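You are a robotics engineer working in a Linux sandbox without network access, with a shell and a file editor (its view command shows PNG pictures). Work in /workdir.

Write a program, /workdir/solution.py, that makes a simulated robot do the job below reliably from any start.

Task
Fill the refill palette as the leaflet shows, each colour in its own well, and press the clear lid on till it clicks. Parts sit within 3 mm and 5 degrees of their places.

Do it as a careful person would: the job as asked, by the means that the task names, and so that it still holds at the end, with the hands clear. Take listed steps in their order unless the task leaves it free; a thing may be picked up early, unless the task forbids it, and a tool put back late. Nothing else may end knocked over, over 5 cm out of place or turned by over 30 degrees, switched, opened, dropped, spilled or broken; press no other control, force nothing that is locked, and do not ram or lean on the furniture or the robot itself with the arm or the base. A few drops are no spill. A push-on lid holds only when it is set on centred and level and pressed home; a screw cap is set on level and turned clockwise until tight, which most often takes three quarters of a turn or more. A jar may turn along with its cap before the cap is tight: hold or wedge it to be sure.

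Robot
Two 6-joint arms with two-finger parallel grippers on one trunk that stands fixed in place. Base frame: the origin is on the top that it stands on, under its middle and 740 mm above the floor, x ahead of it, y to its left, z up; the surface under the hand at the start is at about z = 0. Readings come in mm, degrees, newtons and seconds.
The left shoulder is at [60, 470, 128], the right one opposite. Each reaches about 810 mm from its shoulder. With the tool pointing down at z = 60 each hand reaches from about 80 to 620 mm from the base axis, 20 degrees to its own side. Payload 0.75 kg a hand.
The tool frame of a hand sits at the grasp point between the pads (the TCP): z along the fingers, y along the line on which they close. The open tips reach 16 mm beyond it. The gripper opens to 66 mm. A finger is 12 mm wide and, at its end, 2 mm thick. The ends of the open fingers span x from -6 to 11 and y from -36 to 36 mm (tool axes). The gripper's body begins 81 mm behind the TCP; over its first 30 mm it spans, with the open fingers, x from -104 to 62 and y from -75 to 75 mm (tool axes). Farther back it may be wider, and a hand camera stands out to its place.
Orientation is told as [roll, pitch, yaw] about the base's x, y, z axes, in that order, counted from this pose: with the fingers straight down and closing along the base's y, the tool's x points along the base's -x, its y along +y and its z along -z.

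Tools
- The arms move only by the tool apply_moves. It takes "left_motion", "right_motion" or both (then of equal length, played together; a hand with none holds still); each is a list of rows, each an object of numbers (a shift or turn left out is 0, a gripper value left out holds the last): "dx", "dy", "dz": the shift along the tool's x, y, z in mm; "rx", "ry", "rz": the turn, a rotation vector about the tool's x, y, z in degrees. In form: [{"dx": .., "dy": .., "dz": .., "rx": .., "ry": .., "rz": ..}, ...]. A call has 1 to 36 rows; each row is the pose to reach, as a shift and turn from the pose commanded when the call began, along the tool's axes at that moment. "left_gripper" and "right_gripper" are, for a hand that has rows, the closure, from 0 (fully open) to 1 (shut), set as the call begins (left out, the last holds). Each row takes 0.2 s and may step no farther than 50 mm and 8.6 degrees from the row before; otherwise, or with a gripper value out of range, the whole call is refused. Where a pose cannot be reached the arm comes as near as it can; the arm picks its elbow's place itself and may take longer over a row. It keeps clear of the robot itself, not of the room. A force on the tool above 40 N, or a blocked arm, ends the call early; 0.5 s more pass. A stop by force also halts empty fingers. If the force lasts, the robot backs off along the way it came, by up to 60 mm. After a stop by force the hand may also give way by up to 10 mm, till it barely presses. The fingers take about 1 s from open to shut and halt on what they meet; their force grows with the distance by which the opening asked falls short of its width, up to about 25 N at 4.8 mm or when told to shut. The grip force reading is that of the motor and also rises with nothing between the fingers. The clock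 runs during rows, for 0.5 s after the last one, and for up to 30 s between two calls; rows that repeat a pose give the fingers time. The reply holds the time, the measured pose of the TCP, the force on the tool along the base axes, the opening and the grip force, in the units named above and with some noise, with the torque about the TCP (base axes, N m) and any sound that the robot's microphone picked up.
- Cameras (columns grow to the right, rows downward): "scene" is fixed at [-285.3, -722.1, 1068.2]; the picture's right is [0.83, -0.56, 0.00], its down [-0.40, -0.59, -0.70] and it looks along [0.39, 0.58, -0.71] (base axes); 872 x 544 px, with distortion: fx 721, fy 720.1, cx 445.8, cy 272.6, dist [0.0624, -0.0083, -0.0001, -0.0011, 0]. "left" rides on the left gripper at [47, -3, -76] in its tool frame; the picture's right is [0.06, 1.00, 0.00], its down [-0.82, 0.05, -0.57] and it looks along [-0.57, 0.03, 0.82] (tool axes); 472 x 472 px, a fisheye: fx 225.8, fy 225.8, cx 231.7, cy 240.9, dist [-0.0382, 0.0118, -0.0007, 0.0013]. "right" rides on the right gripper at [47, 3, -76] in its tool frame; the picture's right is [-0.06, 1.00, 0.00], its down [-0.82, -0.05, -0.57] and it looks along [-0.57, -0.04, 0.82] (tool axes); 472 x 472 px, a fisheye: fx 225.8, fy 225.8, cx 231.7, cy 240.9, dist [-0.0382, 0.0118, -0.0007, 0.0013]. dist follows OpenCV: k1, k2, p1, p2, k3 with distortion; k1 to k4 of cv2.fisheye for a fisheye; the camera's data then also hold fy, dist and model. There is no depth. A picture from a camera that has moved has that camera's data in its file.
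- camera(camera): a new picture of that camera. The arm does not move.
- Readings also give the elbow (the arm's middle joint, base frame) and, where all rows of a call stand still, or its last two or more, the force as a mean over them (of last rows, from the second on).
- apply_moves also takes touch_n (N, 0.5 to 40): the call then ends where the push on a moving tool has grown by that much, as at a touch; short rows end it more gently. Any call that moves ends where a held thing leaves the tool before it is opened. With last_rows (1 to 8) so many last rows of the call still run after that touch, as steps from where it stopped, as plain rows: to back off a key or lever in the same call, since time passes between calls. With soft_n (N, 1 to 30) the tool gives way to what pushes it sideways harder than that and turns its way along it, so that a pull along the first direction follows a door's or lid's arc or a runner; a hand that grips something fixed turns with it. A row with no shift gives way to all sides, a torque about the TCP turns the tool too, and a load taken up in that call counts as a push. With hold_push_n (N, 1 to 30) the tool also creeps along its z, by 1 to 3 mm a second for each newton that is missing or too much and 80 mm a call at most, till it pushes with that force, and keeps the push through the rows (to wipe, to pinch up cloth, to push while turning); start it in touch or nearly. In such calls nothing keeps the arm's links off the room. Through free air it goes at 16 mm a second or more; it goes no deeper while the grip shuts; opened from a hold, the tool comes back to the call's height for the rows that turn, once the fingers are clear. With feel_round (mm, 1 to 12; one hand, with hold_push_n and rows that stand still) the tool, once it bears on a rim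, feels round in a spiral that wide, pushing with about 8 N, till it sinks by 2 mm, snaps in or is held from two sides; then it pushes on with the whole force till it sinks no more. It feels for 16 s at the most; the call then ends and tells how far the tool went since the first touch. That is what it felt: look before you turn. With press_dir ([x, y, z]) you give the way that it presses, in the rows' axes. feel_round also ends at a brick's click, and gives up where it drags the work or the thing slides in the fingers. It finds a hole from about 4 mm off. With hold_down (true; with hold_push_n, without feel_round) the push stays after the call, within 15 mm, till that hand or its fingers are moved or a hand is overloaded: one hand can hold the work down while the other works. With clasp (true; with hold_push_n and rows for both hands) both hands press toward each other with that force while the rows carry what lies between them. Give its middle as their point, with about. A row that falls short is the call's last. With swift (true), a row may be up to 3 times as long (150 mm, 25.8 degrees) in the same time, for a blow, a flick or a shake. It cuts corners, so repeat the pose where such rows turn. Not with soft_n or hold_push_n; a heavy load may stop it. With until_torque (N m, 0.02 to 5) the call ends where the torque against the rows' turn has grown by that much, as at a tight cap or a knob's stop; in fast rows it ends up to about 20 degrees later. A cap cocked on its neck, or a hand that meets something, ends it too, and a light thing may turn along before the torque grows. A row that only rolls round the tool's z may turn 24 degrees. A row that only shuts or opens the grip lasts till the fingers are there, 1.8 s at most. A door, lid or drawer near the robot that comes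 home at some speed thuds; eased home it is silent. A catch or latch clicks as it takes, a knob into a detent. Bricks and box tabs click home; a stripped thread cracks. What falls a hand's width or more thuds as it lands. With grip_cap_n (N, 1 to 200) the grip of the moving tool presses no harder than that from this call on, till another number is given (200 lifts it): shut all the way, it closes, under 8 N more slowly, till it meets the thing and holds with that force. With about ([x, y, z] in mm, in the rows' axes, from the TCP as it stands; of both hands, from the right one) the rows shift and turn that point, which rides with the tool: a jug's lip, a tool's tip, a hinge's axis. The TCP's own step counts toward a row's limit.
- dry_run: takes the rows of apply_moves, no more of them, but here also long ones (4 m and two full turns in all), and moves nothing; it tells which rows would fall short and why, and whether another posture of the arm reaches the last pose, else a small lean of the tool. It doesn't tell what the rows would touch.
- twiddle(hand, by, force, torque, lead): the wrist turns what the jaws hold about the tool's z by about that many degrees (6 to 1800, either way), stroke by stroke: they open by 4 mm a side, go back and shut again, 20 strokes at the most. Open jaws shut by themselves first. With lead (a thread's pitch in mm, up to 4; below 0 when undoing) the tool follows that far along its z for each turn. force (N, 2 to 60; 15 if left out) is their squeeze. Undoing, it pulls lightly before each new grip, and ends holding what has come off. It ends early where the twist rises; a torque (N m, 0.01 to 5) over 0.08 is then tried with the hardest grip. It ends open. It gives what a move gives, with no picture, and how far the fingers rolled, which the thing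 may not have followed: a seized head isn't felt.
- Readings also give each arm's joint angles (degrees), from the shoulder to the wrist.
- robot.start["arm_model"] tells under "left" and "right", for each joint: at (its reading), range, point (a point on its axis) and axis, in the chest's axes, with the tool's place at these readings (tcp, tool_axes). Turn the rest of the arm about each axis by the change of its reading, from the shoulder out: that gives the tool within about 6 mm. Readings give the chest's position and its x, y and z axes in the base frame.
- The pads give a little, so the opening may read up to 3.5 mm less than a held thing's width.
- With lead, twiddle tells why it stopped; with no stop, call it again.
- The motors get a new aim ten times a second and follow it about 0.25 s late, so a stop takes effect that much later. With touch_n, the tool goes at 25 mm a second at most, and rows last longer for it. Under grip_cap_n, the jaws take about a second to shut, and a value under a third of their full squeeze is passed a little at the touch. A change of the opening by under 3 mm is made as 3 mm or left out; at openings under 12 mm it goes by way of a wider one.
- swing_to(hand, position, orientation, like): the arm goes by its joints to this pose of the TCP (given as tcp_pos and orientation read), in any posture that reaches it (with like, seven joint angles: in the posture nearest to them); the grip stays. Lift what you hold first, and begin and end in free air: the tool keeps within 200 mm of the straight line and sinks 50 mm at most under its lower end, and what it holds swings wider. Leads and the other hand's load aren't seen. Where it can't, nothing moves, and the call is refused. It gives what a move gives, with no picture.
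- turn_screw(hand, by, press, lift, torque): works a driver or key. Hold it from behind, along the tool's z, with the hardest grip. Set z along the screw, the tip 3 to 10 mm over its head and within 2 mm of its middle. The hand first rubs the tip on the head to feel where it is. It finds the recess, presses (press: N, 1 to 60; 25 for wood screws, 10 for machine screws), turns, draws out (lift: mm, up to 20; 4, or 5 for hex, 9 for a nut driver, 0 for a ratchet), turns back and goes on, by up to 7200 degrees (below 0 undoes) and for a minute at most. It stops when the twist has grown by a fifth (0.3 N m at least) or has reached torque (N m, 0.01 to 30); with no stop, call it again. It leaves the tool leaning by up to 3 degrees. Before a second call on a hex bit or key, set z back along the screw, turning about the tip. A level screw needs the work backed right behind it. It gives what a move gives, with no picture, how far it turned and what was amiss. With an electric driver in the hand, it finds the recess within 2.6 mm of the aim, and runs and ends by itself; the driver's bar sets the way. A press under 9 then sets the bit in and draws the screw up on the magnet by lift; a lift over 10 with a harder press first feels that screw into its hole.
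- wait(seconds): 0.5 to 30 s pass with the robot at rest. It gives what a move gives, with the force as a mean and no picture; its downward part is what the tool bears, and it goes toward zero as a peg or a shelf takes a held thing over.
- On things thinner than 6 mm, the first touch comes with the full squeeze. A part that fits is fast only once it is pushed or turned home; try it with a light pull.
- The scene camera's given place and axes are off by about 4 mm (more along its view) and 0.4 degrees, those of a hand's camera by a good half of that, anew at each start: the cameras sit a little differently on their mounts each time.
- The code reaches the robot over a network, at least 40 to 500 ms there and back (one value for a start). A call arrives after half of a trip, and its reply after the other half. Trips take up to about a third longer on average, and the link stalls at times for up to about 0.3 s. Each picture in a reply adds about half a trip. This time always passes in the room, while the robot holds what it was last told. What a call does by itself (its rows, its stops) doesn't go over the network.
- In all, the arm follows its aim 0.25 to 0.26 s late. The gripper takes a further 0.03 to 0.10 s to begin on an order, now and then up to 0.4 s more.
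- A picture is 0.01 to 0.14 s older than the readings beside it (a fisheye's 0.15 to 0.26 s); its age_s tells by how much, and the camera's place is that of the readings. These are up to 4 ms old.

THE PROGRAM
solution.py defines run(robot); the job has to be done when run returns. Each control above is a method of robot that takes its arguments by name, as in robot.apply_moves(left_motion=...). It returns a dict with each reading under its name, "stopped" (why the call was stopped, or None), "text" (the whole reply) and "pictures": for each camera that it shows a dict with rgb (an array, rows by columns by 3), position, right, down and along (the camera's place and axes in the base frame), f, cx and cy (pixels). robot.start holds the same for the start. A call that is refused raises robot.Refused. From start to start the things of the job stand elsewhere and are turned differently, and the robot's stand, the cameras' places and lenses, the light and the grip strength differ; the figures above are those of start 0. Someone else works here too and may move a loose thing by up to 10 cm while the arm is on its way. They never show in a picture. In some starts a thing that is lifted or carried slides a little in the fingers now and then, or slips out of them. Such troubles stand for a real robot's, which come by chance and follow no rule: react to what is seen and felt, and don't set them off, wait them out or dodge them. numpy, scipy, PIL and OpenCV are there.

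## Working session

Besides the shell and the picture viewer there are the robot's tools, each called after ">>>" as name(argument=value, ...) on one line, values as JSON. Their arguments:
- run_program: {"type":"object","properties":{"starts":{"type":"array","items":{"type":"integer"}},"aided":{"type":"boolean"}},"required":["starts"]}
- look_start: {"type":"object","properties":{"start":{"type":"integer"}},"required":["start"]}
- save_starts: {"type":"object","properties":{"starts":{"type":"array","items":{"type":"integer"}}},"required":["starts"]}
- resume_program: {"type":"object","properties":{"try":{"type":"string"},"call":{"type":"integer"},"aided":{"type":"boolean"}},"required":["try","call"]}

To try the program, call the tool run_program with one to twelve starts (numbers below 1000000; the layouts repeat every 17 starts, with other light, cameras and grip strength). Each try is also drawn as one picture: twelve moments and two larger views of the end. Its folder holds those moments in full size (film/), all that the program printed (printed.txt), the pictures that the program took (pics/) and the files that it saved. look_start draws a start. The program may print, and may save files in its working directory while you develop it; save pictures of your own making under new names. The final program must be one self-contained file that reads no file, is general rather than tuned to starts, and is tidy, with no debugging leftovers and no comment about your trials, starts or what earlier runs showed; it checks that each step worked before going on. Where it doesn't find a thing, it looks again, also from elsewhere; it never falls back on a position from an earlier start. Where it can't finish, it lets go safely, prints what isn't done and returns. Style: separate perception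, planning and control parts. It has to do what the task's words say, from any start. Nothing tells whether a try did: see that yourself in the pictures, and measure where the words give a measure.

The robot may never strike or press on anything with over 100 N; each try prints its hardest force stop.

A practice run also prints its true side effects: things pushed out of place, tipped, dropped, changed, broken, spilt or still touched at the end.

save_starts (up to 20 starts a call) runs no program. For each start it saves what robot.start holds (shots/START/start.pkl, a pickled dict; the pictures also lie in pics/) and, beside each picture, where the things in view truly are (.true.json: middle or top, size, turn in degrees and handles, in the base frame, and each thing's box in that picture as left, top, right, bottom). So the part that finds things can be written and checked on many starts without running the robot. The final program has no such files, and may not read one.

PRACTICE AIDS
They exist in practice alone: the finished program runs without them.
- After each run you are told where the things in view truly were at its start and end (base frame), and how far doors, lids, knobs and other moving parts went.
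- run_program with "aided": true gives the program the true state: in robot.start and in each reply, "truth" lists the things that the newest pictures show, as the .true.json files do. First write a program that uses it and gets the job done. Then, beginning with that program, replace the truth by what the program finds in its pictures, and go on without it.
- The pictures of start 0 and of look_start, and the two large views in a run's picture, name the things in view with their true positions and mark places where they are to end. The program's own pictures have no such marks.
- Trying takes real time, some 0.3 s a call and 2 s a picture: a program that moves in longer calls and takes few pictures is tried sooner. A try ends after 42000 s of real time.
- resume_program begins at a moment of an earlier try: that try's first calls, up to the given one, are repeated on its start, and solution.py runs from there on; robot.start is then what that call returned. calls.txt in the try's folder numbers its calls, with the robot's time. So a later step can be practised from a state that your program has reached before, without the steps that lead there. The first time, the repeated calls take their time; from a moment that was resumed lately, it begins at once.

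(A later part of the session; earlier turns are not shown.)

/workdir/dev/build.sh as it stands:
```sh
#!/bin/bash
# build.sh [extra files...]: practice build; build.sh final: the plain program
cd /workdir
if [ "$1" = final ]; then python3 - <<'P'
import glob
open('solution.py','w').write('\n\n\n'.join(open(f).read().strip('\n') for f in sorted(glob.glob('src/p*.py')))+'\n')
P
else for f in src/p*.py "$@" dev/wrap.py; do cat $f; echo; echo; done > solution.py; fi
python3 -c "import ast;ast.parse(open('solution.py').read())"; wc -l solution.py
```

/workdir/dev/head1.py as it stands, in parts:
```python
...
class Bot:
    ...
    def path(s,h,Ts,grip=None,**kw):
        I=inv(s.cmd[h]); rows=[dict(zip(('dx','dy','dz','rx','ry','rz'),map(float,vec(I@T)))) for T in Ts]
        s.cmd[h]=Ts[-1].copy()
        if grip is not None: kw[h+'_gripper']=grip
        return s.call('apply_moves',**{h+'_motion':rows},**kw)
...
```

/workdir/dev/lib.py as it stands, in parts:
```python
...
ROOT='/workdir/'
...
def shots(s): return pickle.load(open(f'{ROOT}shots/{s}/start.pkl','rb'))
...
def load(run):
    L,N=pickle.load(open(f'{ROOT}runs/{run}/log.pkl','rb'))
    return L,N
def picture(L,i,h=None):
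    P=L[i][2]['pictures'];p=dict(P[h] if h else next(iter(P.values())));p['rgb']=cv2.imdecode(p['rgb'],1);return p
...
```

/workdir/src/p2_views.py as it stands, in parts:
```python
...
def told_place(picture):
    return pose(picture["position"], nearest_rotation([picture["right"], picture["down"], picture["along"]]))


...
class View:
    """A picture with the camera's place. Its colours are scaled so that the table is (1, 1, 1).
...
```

>>> save_starts(starts=[6040,6041,6042,6043,6044,6045,6046,6047,6048,6049,6050,6051,6052,6053,6054,6055,6056,6057,6058,6059])

```text
shots/6040: start.pkl, pics/000_scene.true.json, pics/000_right.true.json, pics/000_left.true.json
shots/6041: start.pkl, pics/000_scene.true.json, pics/000_right.true.json, pics/000_left.true.json
shots/6042: start.pkl, pics/000_scene.true.json, pics/000_right.true.json, pics/000_left.true.json
shots/6043: start.pkl, pics/000_scene.true.json, pics/000_right.true.json, pics/000_left.true.json
shots/6044: start.pkl, pics/000_scene.true.json, pics/000_right.true.json, pics/000_left.true.json
shots/6045: start.pkl, pics/000_scene.true.json, pics/000_right.true.json, pics/000_left.true.json
shots/6046: start.pkl, pics/000_scene.true.json, pics/000_right.true.json, pics/000_left.true.json
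shots/6047: start.pkl, pics/000_scene.true.json, pics/000_right.true.json, pics/000_left.true.json
shots/6048: start.pkl, pics/000_scene.true.json, pics/000_right.true.json, pics/000_left.true.json
shots/6049: start.pkl, pics/000_scene.true.json, pics/000_right.true.json, pics/000_left.true.json
shots/6050: start.pkl, pics/000_scene.true.json, pics/000_right.true.json, pics/000_left.true.json
shots/6051: start.pkl, pics/000_scene.true.json, pics/000_right.true.json, pics/000_left.true.json
shots/6052: start.pkl, pics/000_scene.true.json, pics/000_right.true.json, pics/000_left.true.json
shots/6053: start.pkl, pics/000_scene.true.json, pics/000_right.true.json, pics/000_left.true.json
shots/6054: start.pkl, pics/000_scene.true.json, pics/000_right.true.json, pics/000_left.true.json
shots/6055: start.pkl, pics/000_scene.true.json, pics/000_right.true.json, pics/000_left.true.json
shots/6056: start.pkl, pics/000_scene.true.json, pics/000_right.true.json, pics/000_left.true.json
shots/6057: start.pkl, pics/000_scene.true.json, pics/000_right.true.json, pics/000_left.true.json
shots/6058: start.pkl, pics/000_scene.true.json, pics/000_right.true.json, pics/000_left.true.json
shots/6059: start.pkl, pics/000_scene.true.json, pics/000_right.true.json, pics/000_left.true.json
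```

>>> save_starts(starts=[6060,6061,6062,6063,6064,6065,6066,6067,6068,6069,6070,6071,6072,6073,6074,6075,6076,6077,6078,6079])

```text
shots/6060: start.pkl, pics/000_scene.true.json, pics/000_right.true.json, pics/000_left.true.json
shots/6061: start.pkl, pics/000_scene.true.json, pics/000_right.true.json, pics/000_left.true.json
shots/6062: start.pkl, pics/000_scene.true.json, pics/000_right.true.json, pics/000_left.true.json
shots/6063: start.pkl, pics/000_scene.true.json, pics/000_right.true.json, pics/000_left.true.json
shots/6064: start.pkl, pics/000_scene.true.json, pics/000_right.true.json, pics/000_left.true.json
shots/6065: start.pkl, pics/000_scene.true.json, pics/000_right.true.json, pics/000_left.true.json
shots/6066: start.pkl, pics/000_scene.true.json, pics/000_right.true.json, pics/000_left.true.json
shots/6067: start.pkl, pics/000_scene.true.json, pics/000_right.true.json, pics/000_left.true.json
shots/6068: start.pkl, pics/000_scene.true.json, pics/000_right.true.json, pics/000_left.true.json
shots/6069: start.pkl, pics/000_scene.true.json, pics/000_right.true.json, pics/000_left.true.json
shots/6070: start.pkl, pics/000_scene.true.json, pics/000_right.true.json, pics/000_left.true.json
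shots/6071: start.pkl, pics/000_scene.true.json, pics/000_right.true.json, pics/000_left.true.json
shots/6072: start.pkl, pics/000_scene.true.json, pics/000_right.true.json, pics/000_left.true.json
shots/6073: start.pkl, pics/000_scene.true.json, pics/000_right.true.json, pics/000_left.true.json
shots/6074: start.pkl, pics/000_scene.true.json, pics/000_right.true.json, pics/000_left.true.json
shots/6075: start.pkl, pics/000_scene.true.json, pics/000_right.true.json, pics/000_left.true.json
shots/6076: start.pkl, pics/000_scene.true.json, pics/000_right.true.json, pics/000_left.true.json
shots/6077: start.pkl, pics/000_scene.true.json, pics/000_right.true.json, pics/000_left.true.json
shots/6078: start.pkl, pics/000_scene.true.json, pics/000_right.true.json, pics/000_left.true.json
shots/6079: start.pkl, pics/000_scene.true.json, pics/000_right.true.json, pics/000_left.true.json
```

>>> save_starts(starts=[6080,6081,6082,6083,6084,6085,6086,6087,6088,6089,6090,6091,6092,6093,6094,6095,6096,6097,6098,6099])

```text
shots/6080: start.pkl, pics/000_scene.true.json, pics/000_right.true.json, pics/000_left.true.json
shots/6081: start.pkl, pics/000_scene.true.json, pics/000_right.true.json, pics/000_left.true.json
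shots/6082: start.pkl, pics/000_scene.true.json, pics/000_right.true.json, pics/000_left.true.json
shots/6083: start.pkl, pics/000_scene.true.json, pics/000_right.true.json, pics/000_left.true.json
shots/6084: start.pkl, pics/000_scene.true.json, pics/000_right.true.json, pics/000_left.true.json
shots/6085: start.pkl, pics/000_scene.true.json, pics/000_right.true.json, pics/000_left.true.json
shots/6086: start.pkl, pics/000_scene.true.json, pics/000_right.true.json, pics/000_left.true.json
shots/6087: start.pkl, pics/000_scene.true.json, pics/000_right.true.json, pics/000_left.true.json
shots/6088: start.pkl, pics/000_scene.true.json, pics/000_right.true.json, pics/000_left.true.json
shots/6089: start.pkl, pics/000_scene.true.json, pics/000_right.true.json, pics/000_left.true.json
shots/6090: start.pkl, pics/000_scene.true.json, pics/000_right.true.json, pics/000_left.true.json
shots/6091: start.pkl, pics/000_scene.true.json, pics/000_right.true.json, pics/000_left.true.json
shots/6092: start.pkl, pics/000_scene.true.json, pics/000_right.true.json, pics/000_left.true.json
shots/6093: start.pkl, pics/000_scene.true.json, pics/000_right.true.json, pics/000_left.true.json
shots/6094: start.pkl, pics/000_scene.true.json, pics/000_right.true.json, pics/000_left.true.json
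shots/6095: start.pkl, pics/000_scene.true.json, pics/000_right.true.json, pics/000_left.true.json
shots/6096: start.pkl, pics/000_scene.true.json, pics/000_right.true.json, pics/000_left.true.json
shots/6097: start.pkl, pics/000_scene.true.json, pics/000_right.true.json, pics/000_left.true.json
shots/6098: start.pkl, pics/000_scene.true.json, pics/000_right.true.json, pics/000_left.true.json
shots/6099: start.pkl, pics/000_scene.true.json, pics/000_right.true.json, pics/000_left.true.json
```

>>> save_starts(starts=[6100,6101,6102,6103,6104,6105,6106,6107,6108,6109,6110,6111,6112,6113,6114,6115,6116,6117,6118,6119])

```text
shots/6100: start.pkl, pics/000_scene.true.json, pics/000_right.true.json, pics/000_left.true.json
shots/6101: start.pkl, pics/000_scene.true.json, pics/000_right.true.json, pics/000_left.true.json
shots/6102: start.pkl, pics/000_scene.true.json, pics/000_right.true.json, pics/000_left.true.json
shots/6103: start.pkl, pics/000_scene.true.json, pics/000_right.true.json, pics/000_left.true.json
shots/6104: start.pkl, pics/000_scene.true.json, pics/000_right.true.json, pics/000_left.true.json
shots/6105: start.pkl, pics/000_scene.true.json, pics/000_right.true.json, pics/000_left.true.json
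shots/6106: start.pkl, pics/000_scene.true.json, pics/000_right.true.json, pics/000_left.true.json
shots/6107: start.pkl, pics/000_scene.true.json, pics/000_right.true.json, pics/000_left.true.json
shots/6108: start.pkl, pics/000_scene.true.json, pics/000_right.true.json, pics/000_left.true.json
shots/6109: start.pkl, pics/000_scene.true.json, pics/000_right.true.json, pics/000_left.true.json
shots/6110: start.pkl, pics/000_scene.true.json, pics/000_right.true.json, pics/000_left.true.json
shots/6111: start.pkl, pics/000_scene.true.json, pics/000_right.true.json, pics/000_left.true.json
shots/6112: start.pkl, pics/000_scene.true.json, pics/000_right.true.json, pics/000_left.true.json
shots/6113: start.pkl, pics/000_scene.true.json, pics/000_right.true.json, pics/000_left.true.json
shots/6114: start.pkl, pics/000_scene.true.json, pics/000_right.true.json, pics/000_left.true.json
shots/6115: start.pkl, pics/000_scene.true.json, pics/000_right.true.json, pics/000_left.true.json
shots/6116: start.pkl, pics/000_scene.true.json, pics/000_right.true.json, pics/000_left.true.json
shots/6117: start.pkl, pics/000_scene.true.json, pics/000_right.true.json, pics/000_left.true.json
shots/6118: start.pkl, pics/000_scene.true.json, pics/000_right.true.json, pics/000_left.true.json
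shots/6119: start.pkl, pics/000_scene.true.json, pics/000_right.true.json, pics/000_left.true.json
```

```bash
cd /workdir && grep -n "np.unique" src/p3_finding.py && cat > dev/z19.py <<'E'
"""Exposure, tint, sharpness and grain of each camera in the saved starts."""
import sys;sys.path.insert(0,'/workdir/dev')
from lib import *
R={}
for s in sorted(int(x) for x in os.listdir(ROOT+'shots')):
    P=shots(s)['pictures'];o={}
    for h in ('left','right','scene'):
        T=[];v=View(P[h],told_place(P[h]),T)
        g=P[h]['rgb'].astype(np.float32).mean(-1)
        hp=np.abs(g-cv2.GaussianBlur(g,(0,0),1.0))[v.free>0]
        o[h]=(T[0],np.median(hp),np.percentile(hp,99)/T[0][1])
    R[s]=o
pickle.dump(R,open('/tmp/expo.pkl','wb'))
for h in ('left','right','scene'):
    for name,f in (('level',lambda x:x[0][1]),('r/g',lambda x:100*x[0][0]/x[0][1]),('g/b',lambda x:100*x[0][1]/x[0][2]),('grain',lambda x:100*x[1]),('sharp',lambda x:1000*x[2])):
        o=sorted(R,key=lambda s:f(R[s][h]))
        print(h,name,[(s,int(f(R[s][h]))) for s in o[:4]],'med',int(f(R[o[len(o)//2]][h])),[(s,int(f(R[s][h]))) for s in o[-4:]])
P=shots(0)['pictures']
L,N=load('030_start5102')
for h in ('left','right','scene'):
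    p=picture(L,0,h);T=[];View(p,told_place(p),T);print(5102,h,T[0])
E
python3 dev/z19.py
```

```text
82:    for reference in np.unique(np.vstack([references, np.minimum(references, view.brightest)]), axis=0):
left level [(3, 119), (6081, 121), (6046, 122), (6048, 129)] med 162 [(6, 202), (6080, 203), (6055, 210), (6095, 221)]
left r/g [(3, 107), (6, 111), (6032, 112), (6119, 112)] med 118 [(6075, 126), (6048, 127), (6041, 127), (6078, 127)]
left g/b [(6102, 121), (6069, 122), (6086, 122), (6, 123)] med 132 [(6019, 141), (6078, 141), (6025, 141), (6004, 144)]
left grain [(6087, 54), (6093, 55), (6111, 56), (6005, 56)] med 90 [(6024, 149), (9, 152), (6075, 155), (6032, 156)]
left sharp [(6005, 63), (6072, 66), (6087, 69), (6065, 69)] med 123 [(6050, 221), (9, 223), (11, 236), (6036, 236)]
right level [(6023, 122), (6111, 125), (0, 126), (6035, 127)] med 162 [(6080, 205), (8, 209), (4, 211), (13, 217)]
right r/g [(0, 103), (6046, 110), (11, 111), (6065, 112)] med 119 [(6033, 128), (6025, 128), (6042, 128), (6116, 130)]
right g/b [(6081, 117), (11, 119), (4, 122), (6028, 122)] med 132 [(6004, 143), (16, 144), (6025, 145), (6058, 152)]
right grain [(6107, 55), (6064, 55), (6093, 57), (6091, 59)] med 92 [(6011, 157), (1, 158), (6032, 158), (9, 179)]
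right sharp [(6003, 49), (6037, 51), (6105, 53), (6090, 55)] med 118 [(6051, 247), (6118, 249), (6017, 249), (6013, 253)]
scene level [(6078, 129), (6081, 129), (0, 131), (6048, 132)] med 158 [(6080, 200), (6075, 202), (6021, 206), (9, 207)]
scene r/g [(6094, 111), (6015, 112), (6003, 112), (13, 112)] med 119 [(6107, 126), (6050, 126), (3, 130), (6045, 132)]
scene g/b [(6094, 119), (6069, 122), (6002, 122), (4, 122)] med 131 [(6107, 141), (6023, 141), (3, 142), (6045, 145)]
scene grain [(6093, 59), (6019, 63), (6046, 65), (6008, 66)] med 96 [(9, 155), (6060, 155), (6105, 156), (12, 156)]
scene sharp [(6008, 101), (6064, 106), (6, 109), (6091, 110)] med 164 [(6112, 237), (6047, 240), (6002, 242), (6089, 251)]
5102 left [260.51 236.17 190.21]
5102 right [238.91 205.67 163.63]
5102 scene [229.52 195.82 155.6 ]
```

```bash
cd /workdir && dev/build.sh
```

```text
2006 solution.py
```

>>> run_program(starts=[5102,6095,6055,6080,6081,6046,6048,6023,6003,6005,6025,6032], aided=false)

```text
start 5102: the program ran to its end; ended at 870 s after 480 calls; force stops 0; side effects: none; picture: runs/037_start5102/film.png
truly, at the start (base frame, mm): refill palette middle [256.0, 63.0, 7.0], turned -152.0 degrees; cream eyeshadow refill middle [141.0, 303.0, 6.0], turned -16.0 degrees; gold eyeshadow refill middle [283.0, 213.0, 10.0], turned -90.0 degrees; brown eyeshadow refill middle [283.0, 357.0, 10.0], turned -90.0 degrees; teal eyeshadow refill middle [71.0, 199.0, 6.0], turned 121.0 degrees; purple eyeshadow refill middle [229.0, 357.0, 10.0], turned -90.0 degrees; black eyeshadow refill middle [283.0, 309.0, 10.0], turned -90.0 degrees; pink blusher refill middle [342.0, 245.0, 10.0], turned -86.0 degrees; orange blusher refill middle [342.0, 325.0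, 10.0], turned -95.0 degrees; double-ended brush middle [102.0, -70.0, 6.0], turned -16.0 degrees; mini lip gloss middle [215.0, -149.0, 10.0], turned -82.0 degrees; clear palette lid middle [310.0, -210.0, 28.0], turned -90.0 degrees; lit mirror middle [475.0, -542.0, 105.0], turned -90.0 degrees; blue plug middle [350.0, -536.0, 5.0], turned -90.0 degrees; purple pyjama top middle [528.0, -353.0, 44.0], its own corners (two of the hem, then the upper outer ends) [[622.0, -345.0, 4.0], [518.0, -371.0, 2.0], [609.0, -224.0, 12.0], [597.0, -412.0, 1.0]], the middle of its top edge [418.0, -321.0, 4.0], 12% lying open; blue plug middle [349.0, -604.0, 5.0], turned -90.0 degrees
truly, at the end (base frame, mm): refill palette middle [254.0, 64.0, 7.0], turned -152.0 degrees; cream eyeshadow refill middle [328.0, 63.0, 14.0], turned 50.0 degrees; gold eyeshadow refill middle [293.0, 45.0, 14.0], turned -82.0 degrees; brown eyeshadow refill middle [258.0, 26.0, 14.0], turned -142.0 degrees; teal eyeshadow refill middle [308.0, 101.0, 14.0], turned -131.0 degrees; purple eyeshadow refill middle [273.0, 83.0, 14.0], turned -62.0 degrees; black eyeshadow refill middle [238.0, 64.0, 14.0], turned 58.0 degrees; pink blusher refill middle [219.0, 5.0, 14.0], turned -62.0 degrees; orange blusher refill middle [199.0, 43.0, 14.0], turned 28.0 degrees; double-ended brush middle [262.0, 118.0, 16.0], turned 28.0 degrees; mini lip gloss middle [188.0, 80.0, 16.0], turned -152.0 degrees; clear palette lid middle [310.0, -210.0, 28.0], turned -90.0 degrees; blue plug middle [350.0, -536.0, 5.0], turned -90.0 degrees; lit mirror middle [475.0, -542.0, 105.0], turned -90.0 degrees; blue plug middle [349.0, -604.0, 5.0], turned -90.0 degrees; blue lead middle [246.0, -570.0, 2.0]
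Setback with the pink blusher: it doesn't show in its well.
Setback with the orange blusher: it doesn't show in its well.
Setback with the orange blusher: it doesn't show in its well.
Setback with the orange blusher: it doesn't show in its well.
Setback with the orange blusher: it doesn't show in its well.
Setback with the orange blusher: it doesn't show in its well.
Setback with the orange blusher: it doesn't show in its well.
Setback with the orange blusher: it doesn't show in its well.
Not done: the orange blusher took too many attempts; so the lid is left off.
calls 481 pics 132 real 1006 cpu 49

start 6095: the program ran to its end; ended at 482 s after 308 calls; force stops 0; side effects: none; picture: runs/037_start6095/film.png
truly, at the start (base frame, mm): refill palette middle [322.0, 46.0, 7.0], turned -94.0 degrees; cream eyeshadow refill middle [106.0, 183.0, 6.0], turned -63.0 degrees; gold eyeshadow refill middle [287.0, 211.0, 10.0], turned -93.0 degrees; brown eyeshadow refill middle [296.0, 355.0, 10.0], turned -93.0 degrees; teal eyeshadow refill middle [133.0, 270.0, 6.0], turned 167.0 degrees; purple eyeshadow refill middle [242.0, 358.0, 10.0], turned -93.0 degrees; black eyeshadow refill middle [293.0, 307.0, 10.0], turned -93.0 degrees; pink blusher refill middle [348.0, 240.0, 10.0], turned -89.0 degrees; orange blusher refill middle [353.0, 320.0, 10.0], turned -98.0 degrees; double-ended brush middle [102.0, -152.0, 6.0], turned 143.0 degrees; mini lip gloss middle [208.0, -268.0, 10.0], turned -85.0 degrees; clear palette lid middle [310.0, -210.0, 28.0], turned -90.0 degrees; palette leaflet middle [515.0, 60.0, 133.0], turned -90.0 degrees; lid tray middle [280.0, -210.0, 13.0], turned -90.0 degrees; green eyeshadow refill middle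 [239.0, 310.0, 10.0], turned -93.0 degrees; blue eyeshadow refill middle [290.0, 259.0, 10.0], turned -93.0 degrees
truly, at the end (base frame, mm): refill palette middle [321.0, 47.0, 7.0], turned -94.0 degrees; cream eyeshadow refill middle [361.0, 109.0, 14.0], turned 63.0 degrees; gold eyeshadow refill middle [358.0, 69.0, 14.0], turned -107.0 degrees; brown eyeshadow refill middle [356.0, 30.0, 14.0], turned -167.0 degrees; teal eyeshadow refill middle [319.0, 112.0, 14.0], turned -67.0 degrees; purple eyeshadow refill middle [316.0, 72.0, 14.0], turned -7.0 degrees; black eyeshadow refill middle [313.0, 33.0, 14.0], turned 54.0 degrees; pink blusher refill middle [353.0, -14.0, 14.0], turned -94.0 degrees; orange blusher refill middle [310.0, -11.0, 14.0], turned -94.0 degrees; double-ended brush middle [279.0, 80.0, 16.0], turned -94.0 degrees; mini lip gloss middle [274.0, -2.0, 16.0], turned -94.0 degrees; clear palette lid middle [321.0, 47.0, 27.0], turned -94.0 degrees; blue plug middle [350.0, -536.0, 5.0], turned -90.0 degrees; lit mirror middle [475.0, -542.0, 105.0], turned -90.0 degrees; blue lead middle [246.0, -570.0, 2.0]; blue plug middle [349.0, -604.0, 5.0], turned -90.0 degrees
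The palette is filled and its lid is on.
calls 309 pics 86 real 600 cpu 35

start 6055: the program ran to its end; ended at 526 s after 341 calls; force stops 0; side effects: none; picture: runs/037_start6055/film.png
truly, at the start (base frame, mm): refill palette middle [301.0, 34.0, 7.0], turned 78.0 degrees; cream eyeshadow refill middle [134.0, 180.0, 6.0], turned 66.0 degrees; gold eyeshadow refill middle [283.0, 213.0, 10.0], turned -90.0 degrees; brown eyeshadow refill middle [283.0, 357.0, 10.0], turned -90.0 degrees; teal eyeshadow refill middle [98.0, 256.0, 6.0], turned -58.0 degrees; purple eyeshadow refill middle [229.0, 357.0, 10.0], turned -90.0 degrees; black eyeshadow refill middle [283.0, 309.0, 10.0], turned -90.0 degrees; pink blusher refill middle [342.0, 245.0, 10.0], turned -86.0 degrees; orange blusher refill middle [342.0, 325.0, 10.0], turned -95.0 degrees; double-ended brush middle [89.0, -180.0, 6.0], turned -115.0 degrees; mini lip gloss middle [138.0, -270.0, 6.0], turned 167.0 degrees; clear palette lid middle [315.0, -236.0, 28.0], turned -88.0 degrees; palette leaflet middle [515.0, 60.0, 133.0], turned -90.0 degrees; green eyeshadow refill middle [229.0, 309.0, 10.0], turned -90.0 degrees; refill tray middle [285.0, 285.0, 7.0], turned -90.0 degrees; lid tray middle [285.0, -237.0, 13.0], turned -88.0 degrees
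truly, at the end (base frame, mm): refill palette middle [301.0, 35.0, 7.0], turned 78.0 degrees; cream eyeshadow refill middle [252.0, -20.0, 14.0], turned 24.0 degrees; gold eyeshadow refill middle [260.0, 19.0, 14.0], turned -112.0 degrees; brown eyeshadow refill middle [269.0, 57.0, 14.0], turned -152.0 degrees; teal eyeshadow refill middle [293.0, -30.0, 14.0], turned 19.0 degrees; purple eyeshadow refill middle [302.0, 9.0, 14.0], turned -111.0 degrees; black eyeshadow refill middle [311.0, 49.0, 14.0], turned 25.0 degrees; pink blusher refill middle [278.0, 101.0, 14.0], turned 168.0 degrees; orange blusher refill middle [320.0, 92.0, 14.0], turned -102.0 degrees; double-ended brush middle [337.0, -6.0, 16.0], turned 78.0 degrees; mini lip gloss middle [355.0, 77.0, 16.0], turned 77.0 degrees; clear palette lid middle [301.0, 35.0, 27.0], turned -102.0 degrees; blue plug middle [351.0, -536.0, 5.0], turned -90.0 degrees; lit mirror middle [475.0, -542.0, 105.0], turned -90.0 degrees; blue plug middle [349.0, -604.0, 5.0], turned -90.0 degrees; blue lead middle [246.0, -570.0, 2.0]
The palette is filled and its lid is on.
calls 342 pics 86 real 651 cpu 35

start 6080: the program ran to its end; ended at 533 s after 323 calls; force stops 0; side effects: none; picture: runs/037_start6080/film.png
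truly, at the start (base frame, mm): refill palette middle [279.0, 51.0, 7.0], turned 78.0 degrees; cream eyeshadow refill middle [63.0, 256.0, 6.0], turned -71.0 degrees; gold eyeshadow refill middle [283.0, 213.0, 10.0], turned -90.0 degrees; brown eyeshadow refill middle [283.0, 357.0, 10.0], turned -90.0 degrees; teal eyeshadow refill middle [107.0, 145.0, 6.0], turned 14.0 degrees; purple eyeshadow refill middle [229.0, 357.0, 10.0], turned -90.0 degrees; black eyeshadow refill middle [283.0, 309.0, 10.0], turned -90.0 degrees; pink blusher refill middle [342.0, 245.0, 10.0], turned -86.0 degrees; orange blusher refill middle [342.0, 325.0, 10.0], turned -95.0 degrees; double-ended brush middle [105.0, -86.0, 6.0], turned 79.0 degrees; mini lip gloss middle [110.0, -204.0, 6.0], turned 104.0 degrees; clear palette lid middle [310.0, -210.0, 28.0], turned -90.0 degrees; lit mirror middle [475.0, -542.0, 105.0], turned -90.0 degrees; blue plug middle [350.0, -536.0, 5.0], turned -90.0 degrees; purple pyjama top middle [528.0, -353.0, 44.0], its own corners (two of the hem, then the upper outer ends) [[622.0, -345.0, 4.0], [518.0, -371.0, 2.0], [609.0, -224.0, 12.0], [597.0, -412.0, 1.0]], the middle of its top edge [418.0, -321.0, 4.0], 12% lying open; blue plug middle [349.0, -604.0, 5.0], turned -90.0 degrees
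truly, at the end (base frame, mm): refill palette middle [280.0, 51.0, 7.0], turned 77.0 degrees; cream eyeshadow refill middle [230.0, -4.0, 14.0], turned -114.0 degrees; gold eyeshadow refill middle [239.0, 35.0, 14.0], turned -112.0 degrees; brown eyeshadow refill middle [248.0, 74.0, 14.0], turned -153.0 degrees; teal eyeshadow refill middle [272.0, -13.0, 14.0], turned 111.0 degrees; purple eyeshadow refill middle [281.0, 25.0, 14.0], turned -113.0 degrees; black eyeshadow refill middle [290.0, 64.0, 14.0], turned 67.0 degrees; pink blusher refill middle [257.0, 117.0, 14.0], turned -103.0 degrees; orange blusher refill middle [299.0, 108.0, 14.0], turned -102.0 degrees; double-ended brush middle [316.0, 12.0, 16.0], turned -103.0 degrees; mini lip gloss middle [333.0, 92.0, 16.0], turned 77.0 degrees; clear palette lid middle [280.0, 51.0, 27.0], turned -103.0 degrees; blue plug middle [350.0, -536.0, 5.0], turned -90.0 degrees; lit mirror middle [475.0, -542.0, 105.0], turned -90.0 degrees; blue plug middle [349.0, -604.0, 5.0], turned -90.0 degrees; blue lead middle [246.0, -570.0, 2.0]
The palette is filled and its lid is on.
calls 324 pics 86 real 671 cpu 39

start 6081: the program ran to its end; ended at 474 s after 316 calls; force stops 0; side effects: none; picture: runs/037_start6081/film.png
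truly, at the start (base frame, mm): refill palette middle [260.0, 46.0, 7.0], turned 83.0 degrees; cream eyeshadow refill middle [123.0, 187.0, 6.0], turned 125.0 degrees; gold eyeshadow refill middle [286.0, 209.0, 10.0], turned -92.0 degrees; brown eyeshadow refill middle [290.0, 353.0, 10.0], turned -92.0 degrees; teal eyeshadow refill middle [62.0, 213.0, 6.0], turned 130.0 degrees; purple eyeshadow refill middle [237.0, 355.0, 10.0], turned -92.0 degrees; black eyeshadow refill middle [289.0, 305.0, 10.0], turned -92.0 degrees; pink blusher refill middle [346.0, 239.0, 10.0], turned -88.0 degrees; orange blusher refill middle [348.0, 319.0, 10.0], turned -97.0 degrees; double-ended brush middle [116.0, -128.0, 6.0], turned 176.0 degrees; mini lip gloss middle [108.0, -193.0, 6.0], turned -107.0 degrees; clear palette lid middle [310.0, -210.0, 28.0], turned -90.0 degrees; palette leaflet middle [514.0, 66.0, 133.0], turned -90.0 degrees; lid tray middle [280.0, -210.0, 13.0], turned -90.0 degrees; green eyeshadow refill middle [235.0, 307.0, 10.0], turned -92.0 degrees; blue eyeshadow refill middle [287.0, 257.0, 10.0], turned -92.0 degrees
truly, at the end (base frame, mm): refill palette middle [260.0, 46.0, 7.0], turned 82.0 degrees; cream eyeshadow refill middle [215.0, -13.0, 14.0], turned 68.0 degrees; gold eyeshadow refill middle [221.0, 26.0, 14.0], turned -89.0 degrees; brown eyeshadow refill middle [226.0, 66.0, 14.0], turned -149.0 degrees; teal eyeshadow refill middle [258.0, -19.0, 14.0], turned -126.0 degrees; purple eyeshadow refill middle [263.0, 20.0, 14.0], turned -88.0 degrees; black eyeshadow refill middle [269.0, 60.0, 14.0], turned 31.0 degrees; pink blusher refill middle [232.0, 110.0, 14.0], turned -97.0 degrees; orange blusher refill middle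 [274.0, 104.0, 14.0], turned -98.0 degrees; double-ended brush middle [299.0, 8.0, 16.0], turned 83.0 degrees; mini lip gloss middle [310.0, 91.0, 16.0], turned -98.0 degrees; clear palette lid middle [260.0, 46.0, 27.0], turned -98.0 degrees; blue plug middle [350.0, -536.0, 5.0], turned -90.0 degrees; lit mirror middle [475.0, -542.0, 105.0], turned -90.0 degrees; blue lead middle [246.0, -570.0, 2.0]; blue plug middle [349.0, -604.0, 5.0], turned -90.0 degrees
The palette is filled and its lid is on.
calls 317 pics 86 real 597 cpu 37

start 6046: the program ran to its end; ended at 468 s after 329 calls; force stops 0; side effects: none; picture: runs/037_start6046/film.png
truly, at the start (base frame, mm): refill palette middle [279.0, 51.0, 7.0], turned 78.0 degrees; cream eyeshadow refill middle [63.0, 256.0, 6.0], turned -71.0 degrees; gold eyeshadow refill middle [283.0, 213.0, 10.0], turned -90.0 degrees; brown eyeshadow refill middle [283.0, 357.0, 10.0], turned -90.0 degrees; teal eyeshadow refill middle [107.0, 145.0, 6.0], turned 14.0 degrees; purple eyeshadow refill middle [229.0, 357.0, 10.0], turned -90.0 degrees; black eyeshadow refill middle [283.0, 309.0, 10.0], turned -90.0 degrees; pink blusher refill middle [342.0, 245.0, 10.0], turned -86.0 degrees; orange blusher refill middle [342.0, 325.0, 10.0], turned -95.0 degrees; double-ended brush middle [105.0, -86.0, 6.0], turned 79.0 degrees; mini lip gloss middle [110.0, -204.0, 6.0], turned 104.0 degrees; clear palette lid middle [310.0, -210.0, 28.0], turned -90.0 degrees; lit mirror middle [475.0, -542.0, 105.0], turned -90.0 degrees; blue plug middle [350.0, -536.0, 5.0], turned -90.0 degrees; purple pyjama top middle [528.0, -353.0, 44.0], its own corners (two of the hem, then the upper outer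 ends) [[622.0, -345.0, 4.0], [518.0, -371.0, 2.0], [609.0, -224.0, 12.0], [597.0, -412.0, 1.0]], the middle of its top edge [418.0, -321.0, 4.0], 12% lying open; blue plug middle [349.0, -604.0, 5.0], turned -90.0 degrees
truly, at the end (base frame, mm): refill palette middle [279.0, 51.0, 7.0], turned 78.0 degrees; cream eyeshadow refill middle [230.0, -4.0, 14.0], turned -114.0 degrees; gold eyeshadow refill middle [239.0, 34.0, 14.0], turned -153.0 degrees; brown eyeshadow refill middle [247.0, 74.0, 14.0], turned -132.0 degrees; teal eyeshadow refill middle [272.0, -13.0, 14.0], turned 101.0 degrees; purple eyeshadow refill middle [281.0, 25.0, 14.0], turned -91.0 degrees; black eyeshadow refill middle [289.0, 65.0, 14.0], turned 7.0 degrees; pink blusher refill middle [256.0, 117.0, 14.0], turned -102.0 degrees; orange blusher refill middle [299.0, 108.0, 14.0], turned -102.0 degrees; double-ended brush middle [316.0, 11.0, 16.0], turned -102.0 degrees; mini lip gloss middle [334.0, 93.0, 16.0], turned 78.0 degrees; clear palette lid middle [279.0, 51.0, 27.0], turned -102.0 degrees; blue plug middle [350.0, -536.0, 5.0], turned -90.0 degrees; lit mirror middle [475.0, -542.0, 105.0], turned -90.0 degrees; blue plug middle [349.0, -604.0, 5.0], turned -90.0 degrees; blue lead middle [246.0, -570.0, 2.0]
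Setback with the teal eyeshadow: it no longer lies where it was seen.
The palette is filled and its lid is on.
calls 330 pics 93 real 611 cpu 40

start 6048: the program ran to its end; ended at 550 s after 342 calls; force stops 0; side effects: none; picture: runs/037_start6048/film.png
truly, at the start (base frame, mm): refill palette middle [242.0, 88.0, 7.0], turned 174.0 degrees; cream eyeshadow refill middle [231.0, 260.0, 10.0], turned 104.0 degrees; gold eyeshadow refill middle [283.0, 263.0, 10.0], turned -90.0 degrees; brown eyeshadow refill middle [283.0, 407.0, 10.0], turned -90.0 degrees; teal eyeshadow refill middle [122.0, 305.0, 6.0], turned -87.0 degrees; purple eyeshadow refill middle [229.0, 407.0, 10.0], turned -90.0 degrees; black eyeshadow refill middle [283.0, 359.0, 10.0], turned -90.0 degrees; pink blusher refill middle [342.0, 295.0, 10.0], turned -86.0 degrees; orange blusher refill middle [342.0, 375.0, 10.0], turned -95.0 degrees; double-ended brush middle [221.0, -141.0, 10.0], turned 94.0 degrees; mini lip gloss middle [122.0, -107.0, 6.0], turned -93.0 degrees; clear palette lid middle [310.0, -160.0, 28.0], turned -90.0 degrees; lit mirror middle [475.0, -492.0, 105.0], turned -90.0 degrees; blue plug middle [350.0, -486.0, 5.0], turned -90.0 degrees; blue plug middle [349.0, -554.0, 5.0], turned -90.0 degrees; nail drill middle [475.0, -598.0, 94.0], turned -90.0 degrees
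truly, at the end (base frame, mm): refill palette middle [241.0, 87.0, 7.0], turned 174.0 degrees; cream eyeshadow refill middle [303.0, 45.0, 14.0], turned 139.0 degrees; gold eyeshadow refill middle [263.0, 49.0, 14.0], turned -95.0 degrees; brown eyeshadow refill middle [223.0, 53.0, 14.0], turned -156.0 degrees; teal eyeshadow refill middle [307.0, 87.0, 14.0], turned -12.0 degrees; purple eyeshadow refill middle [267.0, 91.0, 14.0], turned -75.0 degrees; black eyeshadow refill middle [227.0, 95.0, 14.0], turned 64.0 degrees; pink blusher refill middle [179.0, 57.0, 14.0], turned -96.0 degrees; orange blusher refill middle [183.0, 100.0, 14.0], turned -6.0 degrees; double-ended brush middle [276.0, 128.0, 16.0], turned -6.0 degrees; mini lip gloss middle [194.0, 137.0, 16.0], turned -6.0 degrees; clear palette lid middle [241.0, 87.0, 27.0], turned -6.0 degrees; blue plug middle [350.0, -486.0, 5.0], turned -90.0 degrees; lit mirror middle [475.0, -492.0, 105.0], turned -90.0 degrees; blue plug middle [349.0, -554.0, 5.0], turned -90.0 degrees; blue lead middle [246.0, -520.0, 2.0]
The palette is filled and its lid is on.
calls 343 pics 91 real 694 cpu 48

start 6023: the program ran to its end; ended at 503 s after 324 calls; force stops 0; side effects: none; picture: runs/037_start6023/film.png
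truly, at the start (base frame, mm): refill palette middle [303.0, 16.0, 7.0], turned 10.0 degrees; cream eyeshadow refill middle [83.0, 242.0, 6.0], turned 66.0 degrees; gold eyeshadow refill middle [283.0, 213.0, 10.0], turned -90.0 degrees; brown eyeshadow refill middle [283.0, 357.0, 10.0], turned -90.0 degrees; teal eyeshadow refill middle [98.0, 176.0, 6.0], turned -96.0 degrees; purple eyeshadow refill middle [229.0, 357.0, 10.0], turned -90.0 degrees; black eyeshadow refill middle [283.0, 309.0, 10.0], turned -90.0 degrees; pink blusher refill middle [342.0, 245.0, 10.0], turned -86.0 degrees; orange blusher refill middle [342.0, 325.0, 10.0], turned -95.0 degrees; double-ended brush middle [97.0, -115.0, 6.0], turned -58.0 degrees; mini lip gloss middle [121.0, -207.0, 6.0], turned 62.0 degrees; clear palette lid middle [310.0, -210.0, 28.0], turned -90.0 degrees; lit mirror middle [475.0, -542.0, 105.0], turned -90.0 degrees; blue plug middle [350.0, -536.0, 5.0], turned -90.0 degrees; purple pyjama top middle [528.0, -353.0, 44.0], its own corners (two of the hem, then the upper outer ends) [[622.0, -345.0, 4.0], [518.0, -371.0, 2.0], [609.0, -224.0, 12.0], [597.0, -412.0, 1.0]], the middle of its top edge [418.0, -321.0, 4.0], 12% lying open; blue plug middle [349.0, -604.0, 5.0], turned -90.0 degrees
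truly, at the end (base frame, mm): refill palette middle [302.0, 17.0, 7.0], turned 10.0 degrees; cream eyeshadow refill middle [232.0, 42.0, 14.0], turned -65.0 degrees; gold eyeshadow refill middle [272.0, 49.0, 14.0], turned -101.0 degrees; brown eyeshadow refill middle [311.0, 56.0, 14.0], turned -121.0 degrees; teal eyeshadow refill middle [240.0, 0.0, 14.0], turned -32.0 degrees; purple eyeshadow refill middle [279.0, 6.0, 14.0], turned 179.0 degrees; black eyeshadow refill middle [318.0, 13.0, 14.0], turned 37.0 degrees; pink blusher refill middle [354.0, 63.0, 14.0], turned 10.0 degrees; orange blusher refill middle [361.0, 20.0, 14.0], turned -170.0 degrees; double-ended brush middle [279.0, -32.0, 16.0], turned -170.0 degrees; mini lip gloss middle [361.0, -17.0, 16.0], turned 10.0 degrees; clear palette lid middle [302.0, 17.0, 27.0], turned -170.0 degrees; blue plug middle [350.0, -536.0, 5.0], turned -90.0 degrees; lit mirror middle [475.0, -542.0, 105.0], turned -90.0 degrees; blue plug middle [349.0, -604.0, 5.0], turned -90.0 degrees; blue lead middle [246.0, -570.0, 2.0]
The palette is filled and its lid is on.
calls 325 pics 86 real 645 cpu 36

start 6003: the program ran to its end; ended at 681 s after 388 calls; force stops 0; side effects: none; picture: runs/037_start6003/film.png
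truly, at the start (base frame, mm): refill palette middle [256.0, 63.0, 7.0], turned -152.0 degrees; cream eyeshadow refill middle [141.0, 303.0, 6.0], turned -16.0 degrees; gold eyeshadow refill middle [283.0, 213.0, 10.0], turned -90.0 degrees; brown eyeshadow refill middle [283.0, 357.0, 10.0], turned -90.0 degrees; teal eyeshadow refill middle [71.0, 199.0, 6.0], turned 121.0 degrees; purple eyeshadow refill middle [229.0, 357.0, 10.0], turned -90.0 degrees; black eyeshadow refill middle [283.0, 309.0, 10.0], turned -90.0 degrees; pink blusher refill middle [342.0, 245.0, 10.0], turned -86.0 degrees; orange blusher refill middle [342.0, 325.0, 10.0], turned -95.0 degrees; double-ended brush middle [102.0, -70.0, 6.0], turned -16.0 degrees; mini lip gloss middle [215.0, -149.0, 10.0], turned -82.0 degrees; clear palette lid middle [310.0, -210.0, 28.0], turned -90.0 degrees; lit mirror middle [475.0, -542.0, 105.0], turned -90.0 degrees; blue plug middle [350.0, -536.0, 5.0], turned -90.0 degrees; purple pyjama top middle [528.0, -353.0, 44.0], its own corners (two of the hem, then the upper outer ends) [[622.0, -345.0, 4.0], [518.0, -371.0, 2.0], [609.0, -224.0, 12.0], [597.0, -412.0, 1.0]], the middle of its top edge [418.0, -321.0, 4.0], 12% lying open; blue plug middle [349.0, -604.0, 5.0], turned -90.0 degrees
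truly, at the end (base frame, mm): refill palette middle [255.0, 65.0, 7.0], turned -152.0 degrees; cream eyeshadow refill middle [329.0, 64.0, 14.0], turned 52.0 degrees; gold eyeshadow refill middle [294.0, 46.0, 14.0], turned -81.0 degrees; brown eyeshadow refill middle [259.0, 27.0, 14.0], turned -141.0 degrees; teal eyeshadow refill middle [308.0, 102.0, 14.0], turned -129.0 degrees; purple eyeshadow refill middle [274.0, 83.0, 14.0], turned -61.0 degrees; black eyeshadow refill middle [238.0, 65.0, 14.0], turned 59.0 degrees; pink blusher refill middle [220.0, 6.0, 14.0], turned 28.0 degrees; orange blusher refill middle [200.0, 44.0, 14.0], turned -152.0 degrees; double-ended brush middle [262.0, 119.0, 16.0], turned 28.0 degrees; mini lip gloss middle [188.0, 79.0, 16.0], turned -151.0 degrees; clear palette lid middle [255.0, 65.0, 27.0], turned -152.0 degrees; blue plug middle [350.0, -536.0, 5.0], turned -90.0 degrees; lit mirror middle [475.0, -542.0, 105.0], turned -90.0 degrees; blue lead middle [246.0, -570.0, 2.0]; blue plug middle [349.0, -604.0, 5.0], turned -90.0 degrees
The palette is filled and its lid is on.
calls 389 pics 100 real 845 cpu 47

start 6005: the program ran to its end; ended at 510 s after 348 calls; force stops 0; side effects: none; picture: runs/037_start6005/film.png
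truly, at the start (base frame, mm): refill palette middle [246.0, 44.0, 7.0], turned -72.0 degrees; gold eyeshadow refill middle [283.0, 213.0, 10.0], turned -90.0 degrees; brown eyeshadow refill middle [283.0, 357.0, 10.0], turned -90.0 degrees; teal eyeshadow refill middle [144.0, 201.0, 6.0], turned -66.0 degrees; purple eyeshadow refill middle [229.0, 357.0, 10.0], turned -90.0 degrees; black eyeshadow refill middle [283.0, 309.0, 10.0], turned -90.0 degrees; pink blusher refill middle [342.0, 245.0, 10.0], turned -86.0 degrees; orange blusher refill middle [342.0, 325.0, 10.0], turned -95.0 degrees; double-ended brush middle [92.0, -181.0, 6.0], turned -97.0 degrees; mini lip gloss middle [215.0, -270.0, 10.0], turned -84.0 degrees; clear palette lid middle [316.0, -210.0, 28.0], turned -89.0 degrees; lit mirror middle [475.0, -542.0, 105.0], turned -90.0 degrees; blue plug middle [350.0, -536.0, 5.0], turned -90.0 degrees; purple pyjama top middle [528.0, -353.0, 44.0], its own corners (two of the hem, then the upper outer ends) [[622.0, -345.0, 4.0], [518.0, -371.0, 2.0], [609.0, -224.0, 12.0], [597.0, -412.0, 1.0]], the middle of its top edge [418.0, -321.0, 4.0], 12% lying open; blue plug middle [349.0, -604.0, 5.0], turned -90.0 degrees; nail drill middle [475.0, -648.0, 94.0], turned -90.0 degrees
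truly, at the end (base frame, mm): refill palette middle [246.0, 44.0, 7.0], turned -72.0 degrees; cream eyeshadow refill middle [260.0, 117.0, 14.0], turned 111.0 degrees; gold eyeshadow refill middle [272.0, 79.0, 14.0], turned -82.0 degrees; brown eyeshadow refill middle [285.0, 40.0, 14.0], turned -143.0 degrees; teal eyeshadow refill middle [220.0, 104.0, 14.0], turned 1.0 degrees; purple eyeshadow refill middle [232.0, 65.0, 14.0], turned 58.0 degrees; black eyeshadow refill middle [244.0, 28.0, 14.0], turned -22.0 degrees; pink blusher refill middle [298.0, -1.0, 14.0], turned 18.0 degrees; orange blusher refill middle [258.0, -14.0, 14.0], turned -162.0 degrees; double-ended brush middle [195.0, 61.0, 16.0], turned -72.0 degrees; mini lip gloss middle [220.0, -19.0, 16.0], turned 108.0 degrees; clear palette lid middle [246.0, 44.0, 27.0], turned -72.0 degrees; blue plug middle [350.0, -536.0, 5.0], turned -90.0 degrees; lit mirror middle [475.0, -542.0, 105.0], turned -90.0 degrees; blue lead middle [246.0, -570.0, 2.0]; blue plug middle [349.0, -604.0, 5.0], turned -90.0 degrees
The palette is filled and its lid is on.
calls 349 pics 94 real 660 cpu 43

start 6025: the program ran to its end; ended at 493 s after 340 calls; force stops 0; side effects: none; picture: runs/037_start6025/film.png
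truly, at the start (base frame, mm): refill palette middle [252.0, 48.0, 7.0], turned -109.0 degrees; cream eyeshadow refill middle [111.0, 329.0, 6.0], turned -127.0 degrees; gold eyeshadow refill middle [289.0, 214.0, 10.0], turned -89.0 degrees; brown eyeshadow refill middle [285.0, 358.0, 10.0], turned -89.0 degrees; teal eyeshadow refill middle [138.0, 224.0, 6.0], turned 41.0 degrees; purple eyeshadow refill middle [232.0, 357.0, 10.0], turned -89.0 degrees; black eyeshadow refill middle [287.0, 310.0, 10.0], turned -89.0 degrees; pink blusher refill middle [347.0, 247.0, 10.0], turned -85.0 degrees; orange blusher refill middle [345.0, 327.0, 10.0], turned -94.0 degrees; double-ended brush middle [208.0, -168.0, 10.0], turned -90.0 degrees; mini lip gloss middle [82.0, -193.0, 6.0], turned -166.0 degrees; clear palette lid middle [310.0, -210.0, 28.0], turned -90.0 degrees; palette leaflet middle [512.0, 75.0, 133.0], turned -89.0 degrees; lid tray middle [280.0, -210.0, 13.0], turned -90.0 degrees; refill tray middle [289.0, 286.0, 7.0], turned -89.0 degrees; blue eyeshadow refill middle [288.0, 262.0, 10.0], turned -89.0 degrees
truly, at the end (base frame, mm): refill palette middle [252.0, 49.0, 7.0], turned -109.0 degrees; cream eyeshadow refill middle [307.0, 99.0, 14.0], turned -14.0 degrees; gold eyeshadow refill middle [294.0, 60.0, 14.0], turned -98.0 degrees; brown eyeshadow refill middle [281.0, 23.0, 14.0], turned -158.0 degrees; teal eyeshadow refill middle [266.0, 113.0, 14.0], turned 131.0 degrees; purple eyeshadow refill middle [254.0, 75.0, 14.0], turned -19.0 degrees; black eyeshadow refill middle [242.0, 36.0, 18.0], turned 83.0 degrees; pink blusher refill middle [267.0, -19.0, 14.0], turned -19.0 degrees; orange blusher refill middle [226.0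, -4.0, 14.0], turned -109.0 degrees; double-ended brush middle [221.0, 92.0, 16.0], turned -109.0 degrees; mini lip gloss middle [194.0, 14.0, 16.0], turned -109.0 degrees; clear palette lid middle [310.0, -210.0, 28.0], turned -90.0 degrees; blue plug middle [350.0, -536.0, 5.0], turned -90.0 degrees; lit mirror middle [475.0, -542.0, 105.0], turned -90.0 degrees; blue plug middle [349.0, -604.0, 5.0], turned -90.0 degrees; blue lead middle [246.0, -570.0, 2.0]
Setback with the black eyeshadow: the left arm stopped: stopped in row 14 (left hand): the held thing left the tool; the commanded pose is now the measured one.
Setback with the black eyeshadow: it no longer lies where it was seen.
Setback with the black eyeshadow: it no longer lies where it was seen.
Setback with the black eyeshadow: it no longer lies where it was seen.
Setback with the black eyeshadow: it no longer lies where it was seen.
Setback with the black eyeshadow: it no longer lies where it was seen.
Setback with the black eyeshadow: it no longer lies where it was seen.
Not done: the black eyeshadow took too many attempts; so the lid is left off.
calls 341 pics 95 real 626 cpu 41

start 6032: the program ran to its end; ended at 484 s after 307 calls; force stops 0; side effects: none; picture: runs/037_start6032/film.png
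truly, at the start (base frame, mm): refill palette middle [292.0, 27.0, 7.0], turned -92.0 degrees; cream eyeshadow refill middle [84.0, 281.0, 6.0], turned -135.0 degrees; gold eyeshadow refill middle [283.0, 213.0, 10.0], turned -90.0 degrees; brown eyeshadow refill middle [283.0, 357.0, 10.0], turned -90.0 degrees; teal eyeshadow refill middle [131.0, 229.0, 6.0], turned 124.0 degrees; purple eyeshadow refill middle [229.0, 357.0, 10.0], turned -90.0 degrees; black eyeshadow refill middle [283.0, 309.0, 10.0], turned -90.0 degrees; pink blusher refill middle [342.0, 245.0, 10.0], turned -86.0 degrees; orange blusher refill middle [342.0, 325.0, 10.0], turned -95.0 degrees; double-ended brush middle [214.0, -226.0, 10.0], turned -104.0 degrees; mini lip gloss middle [67.0, -115.0, 6.0], turned -94.0 degrees; clear palette lid middle [318.0, -209.0, 28.0], turned -88.0 degrees; palette leaflet middle [515.0, 60.0, 133.0], turned -90.0 degrees; lid tray middle [288.0, -210.0, 13.0], turned -88.0 degrees; blue eyeshadow refill middle [283.0, 261.0, 10.0], turned -90.0 degrees; refill tray middle [285.0, 285.0, 7.0], turned -90.0 degrees
truly, at the end (base frame, mm): refill palette middle [292.0, 28.0, 7.0], turned -92.0 degrees; cream eyeshadow refill middle [330.0, 91.0, 14.0], turned -7.0 degrees; gold eyeshadow refill middle [329.0, 52.0, 14.0], turned -82.0 degrees; brown eyeshadow refill middle [328.0, 12.0, 14.0], turned -143.0 degrees; teal eyeshadow refill middle [288.0, 93.0, 14.0], turned -128.0 degrees; purple eyeshadow refill middle [286.0, 53.0, 14.0], turned -3.0 degrees; black eyeshadow refill middle [285.0, 13.0, 14.0], turned 97.0 degrees; pink blusher refill middle [326.0, -32.0, 14.0], turned -2.0 degrees; orange blusher refill middle [283.0, -31.0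, 14.0], turned 178.0 degrees; double-ended brush middle [250.0, 61.0, 16.0], turned -92.0 degrees; mini lip gloss middle [247.0, -22.0, 16.0], turned 88.0 degrees; clear palette lid middle [292.0, 28.0, 27.0], turned -92.0 degrees; blue plug middle [351.0, -536.0, 5.0], turned -90.0 degrees; lit mirror middle [475.0, -542.0, 105.0], turned -90.0 degrees; blue lead middle [246.0, -570.0, 2.0]; blue plug middle [349.0, -604.0, 5.0], turned -90.0 degrees
The palette is filled and its lid is on.
calls 308 pics 86 real 606 cpu 33
```

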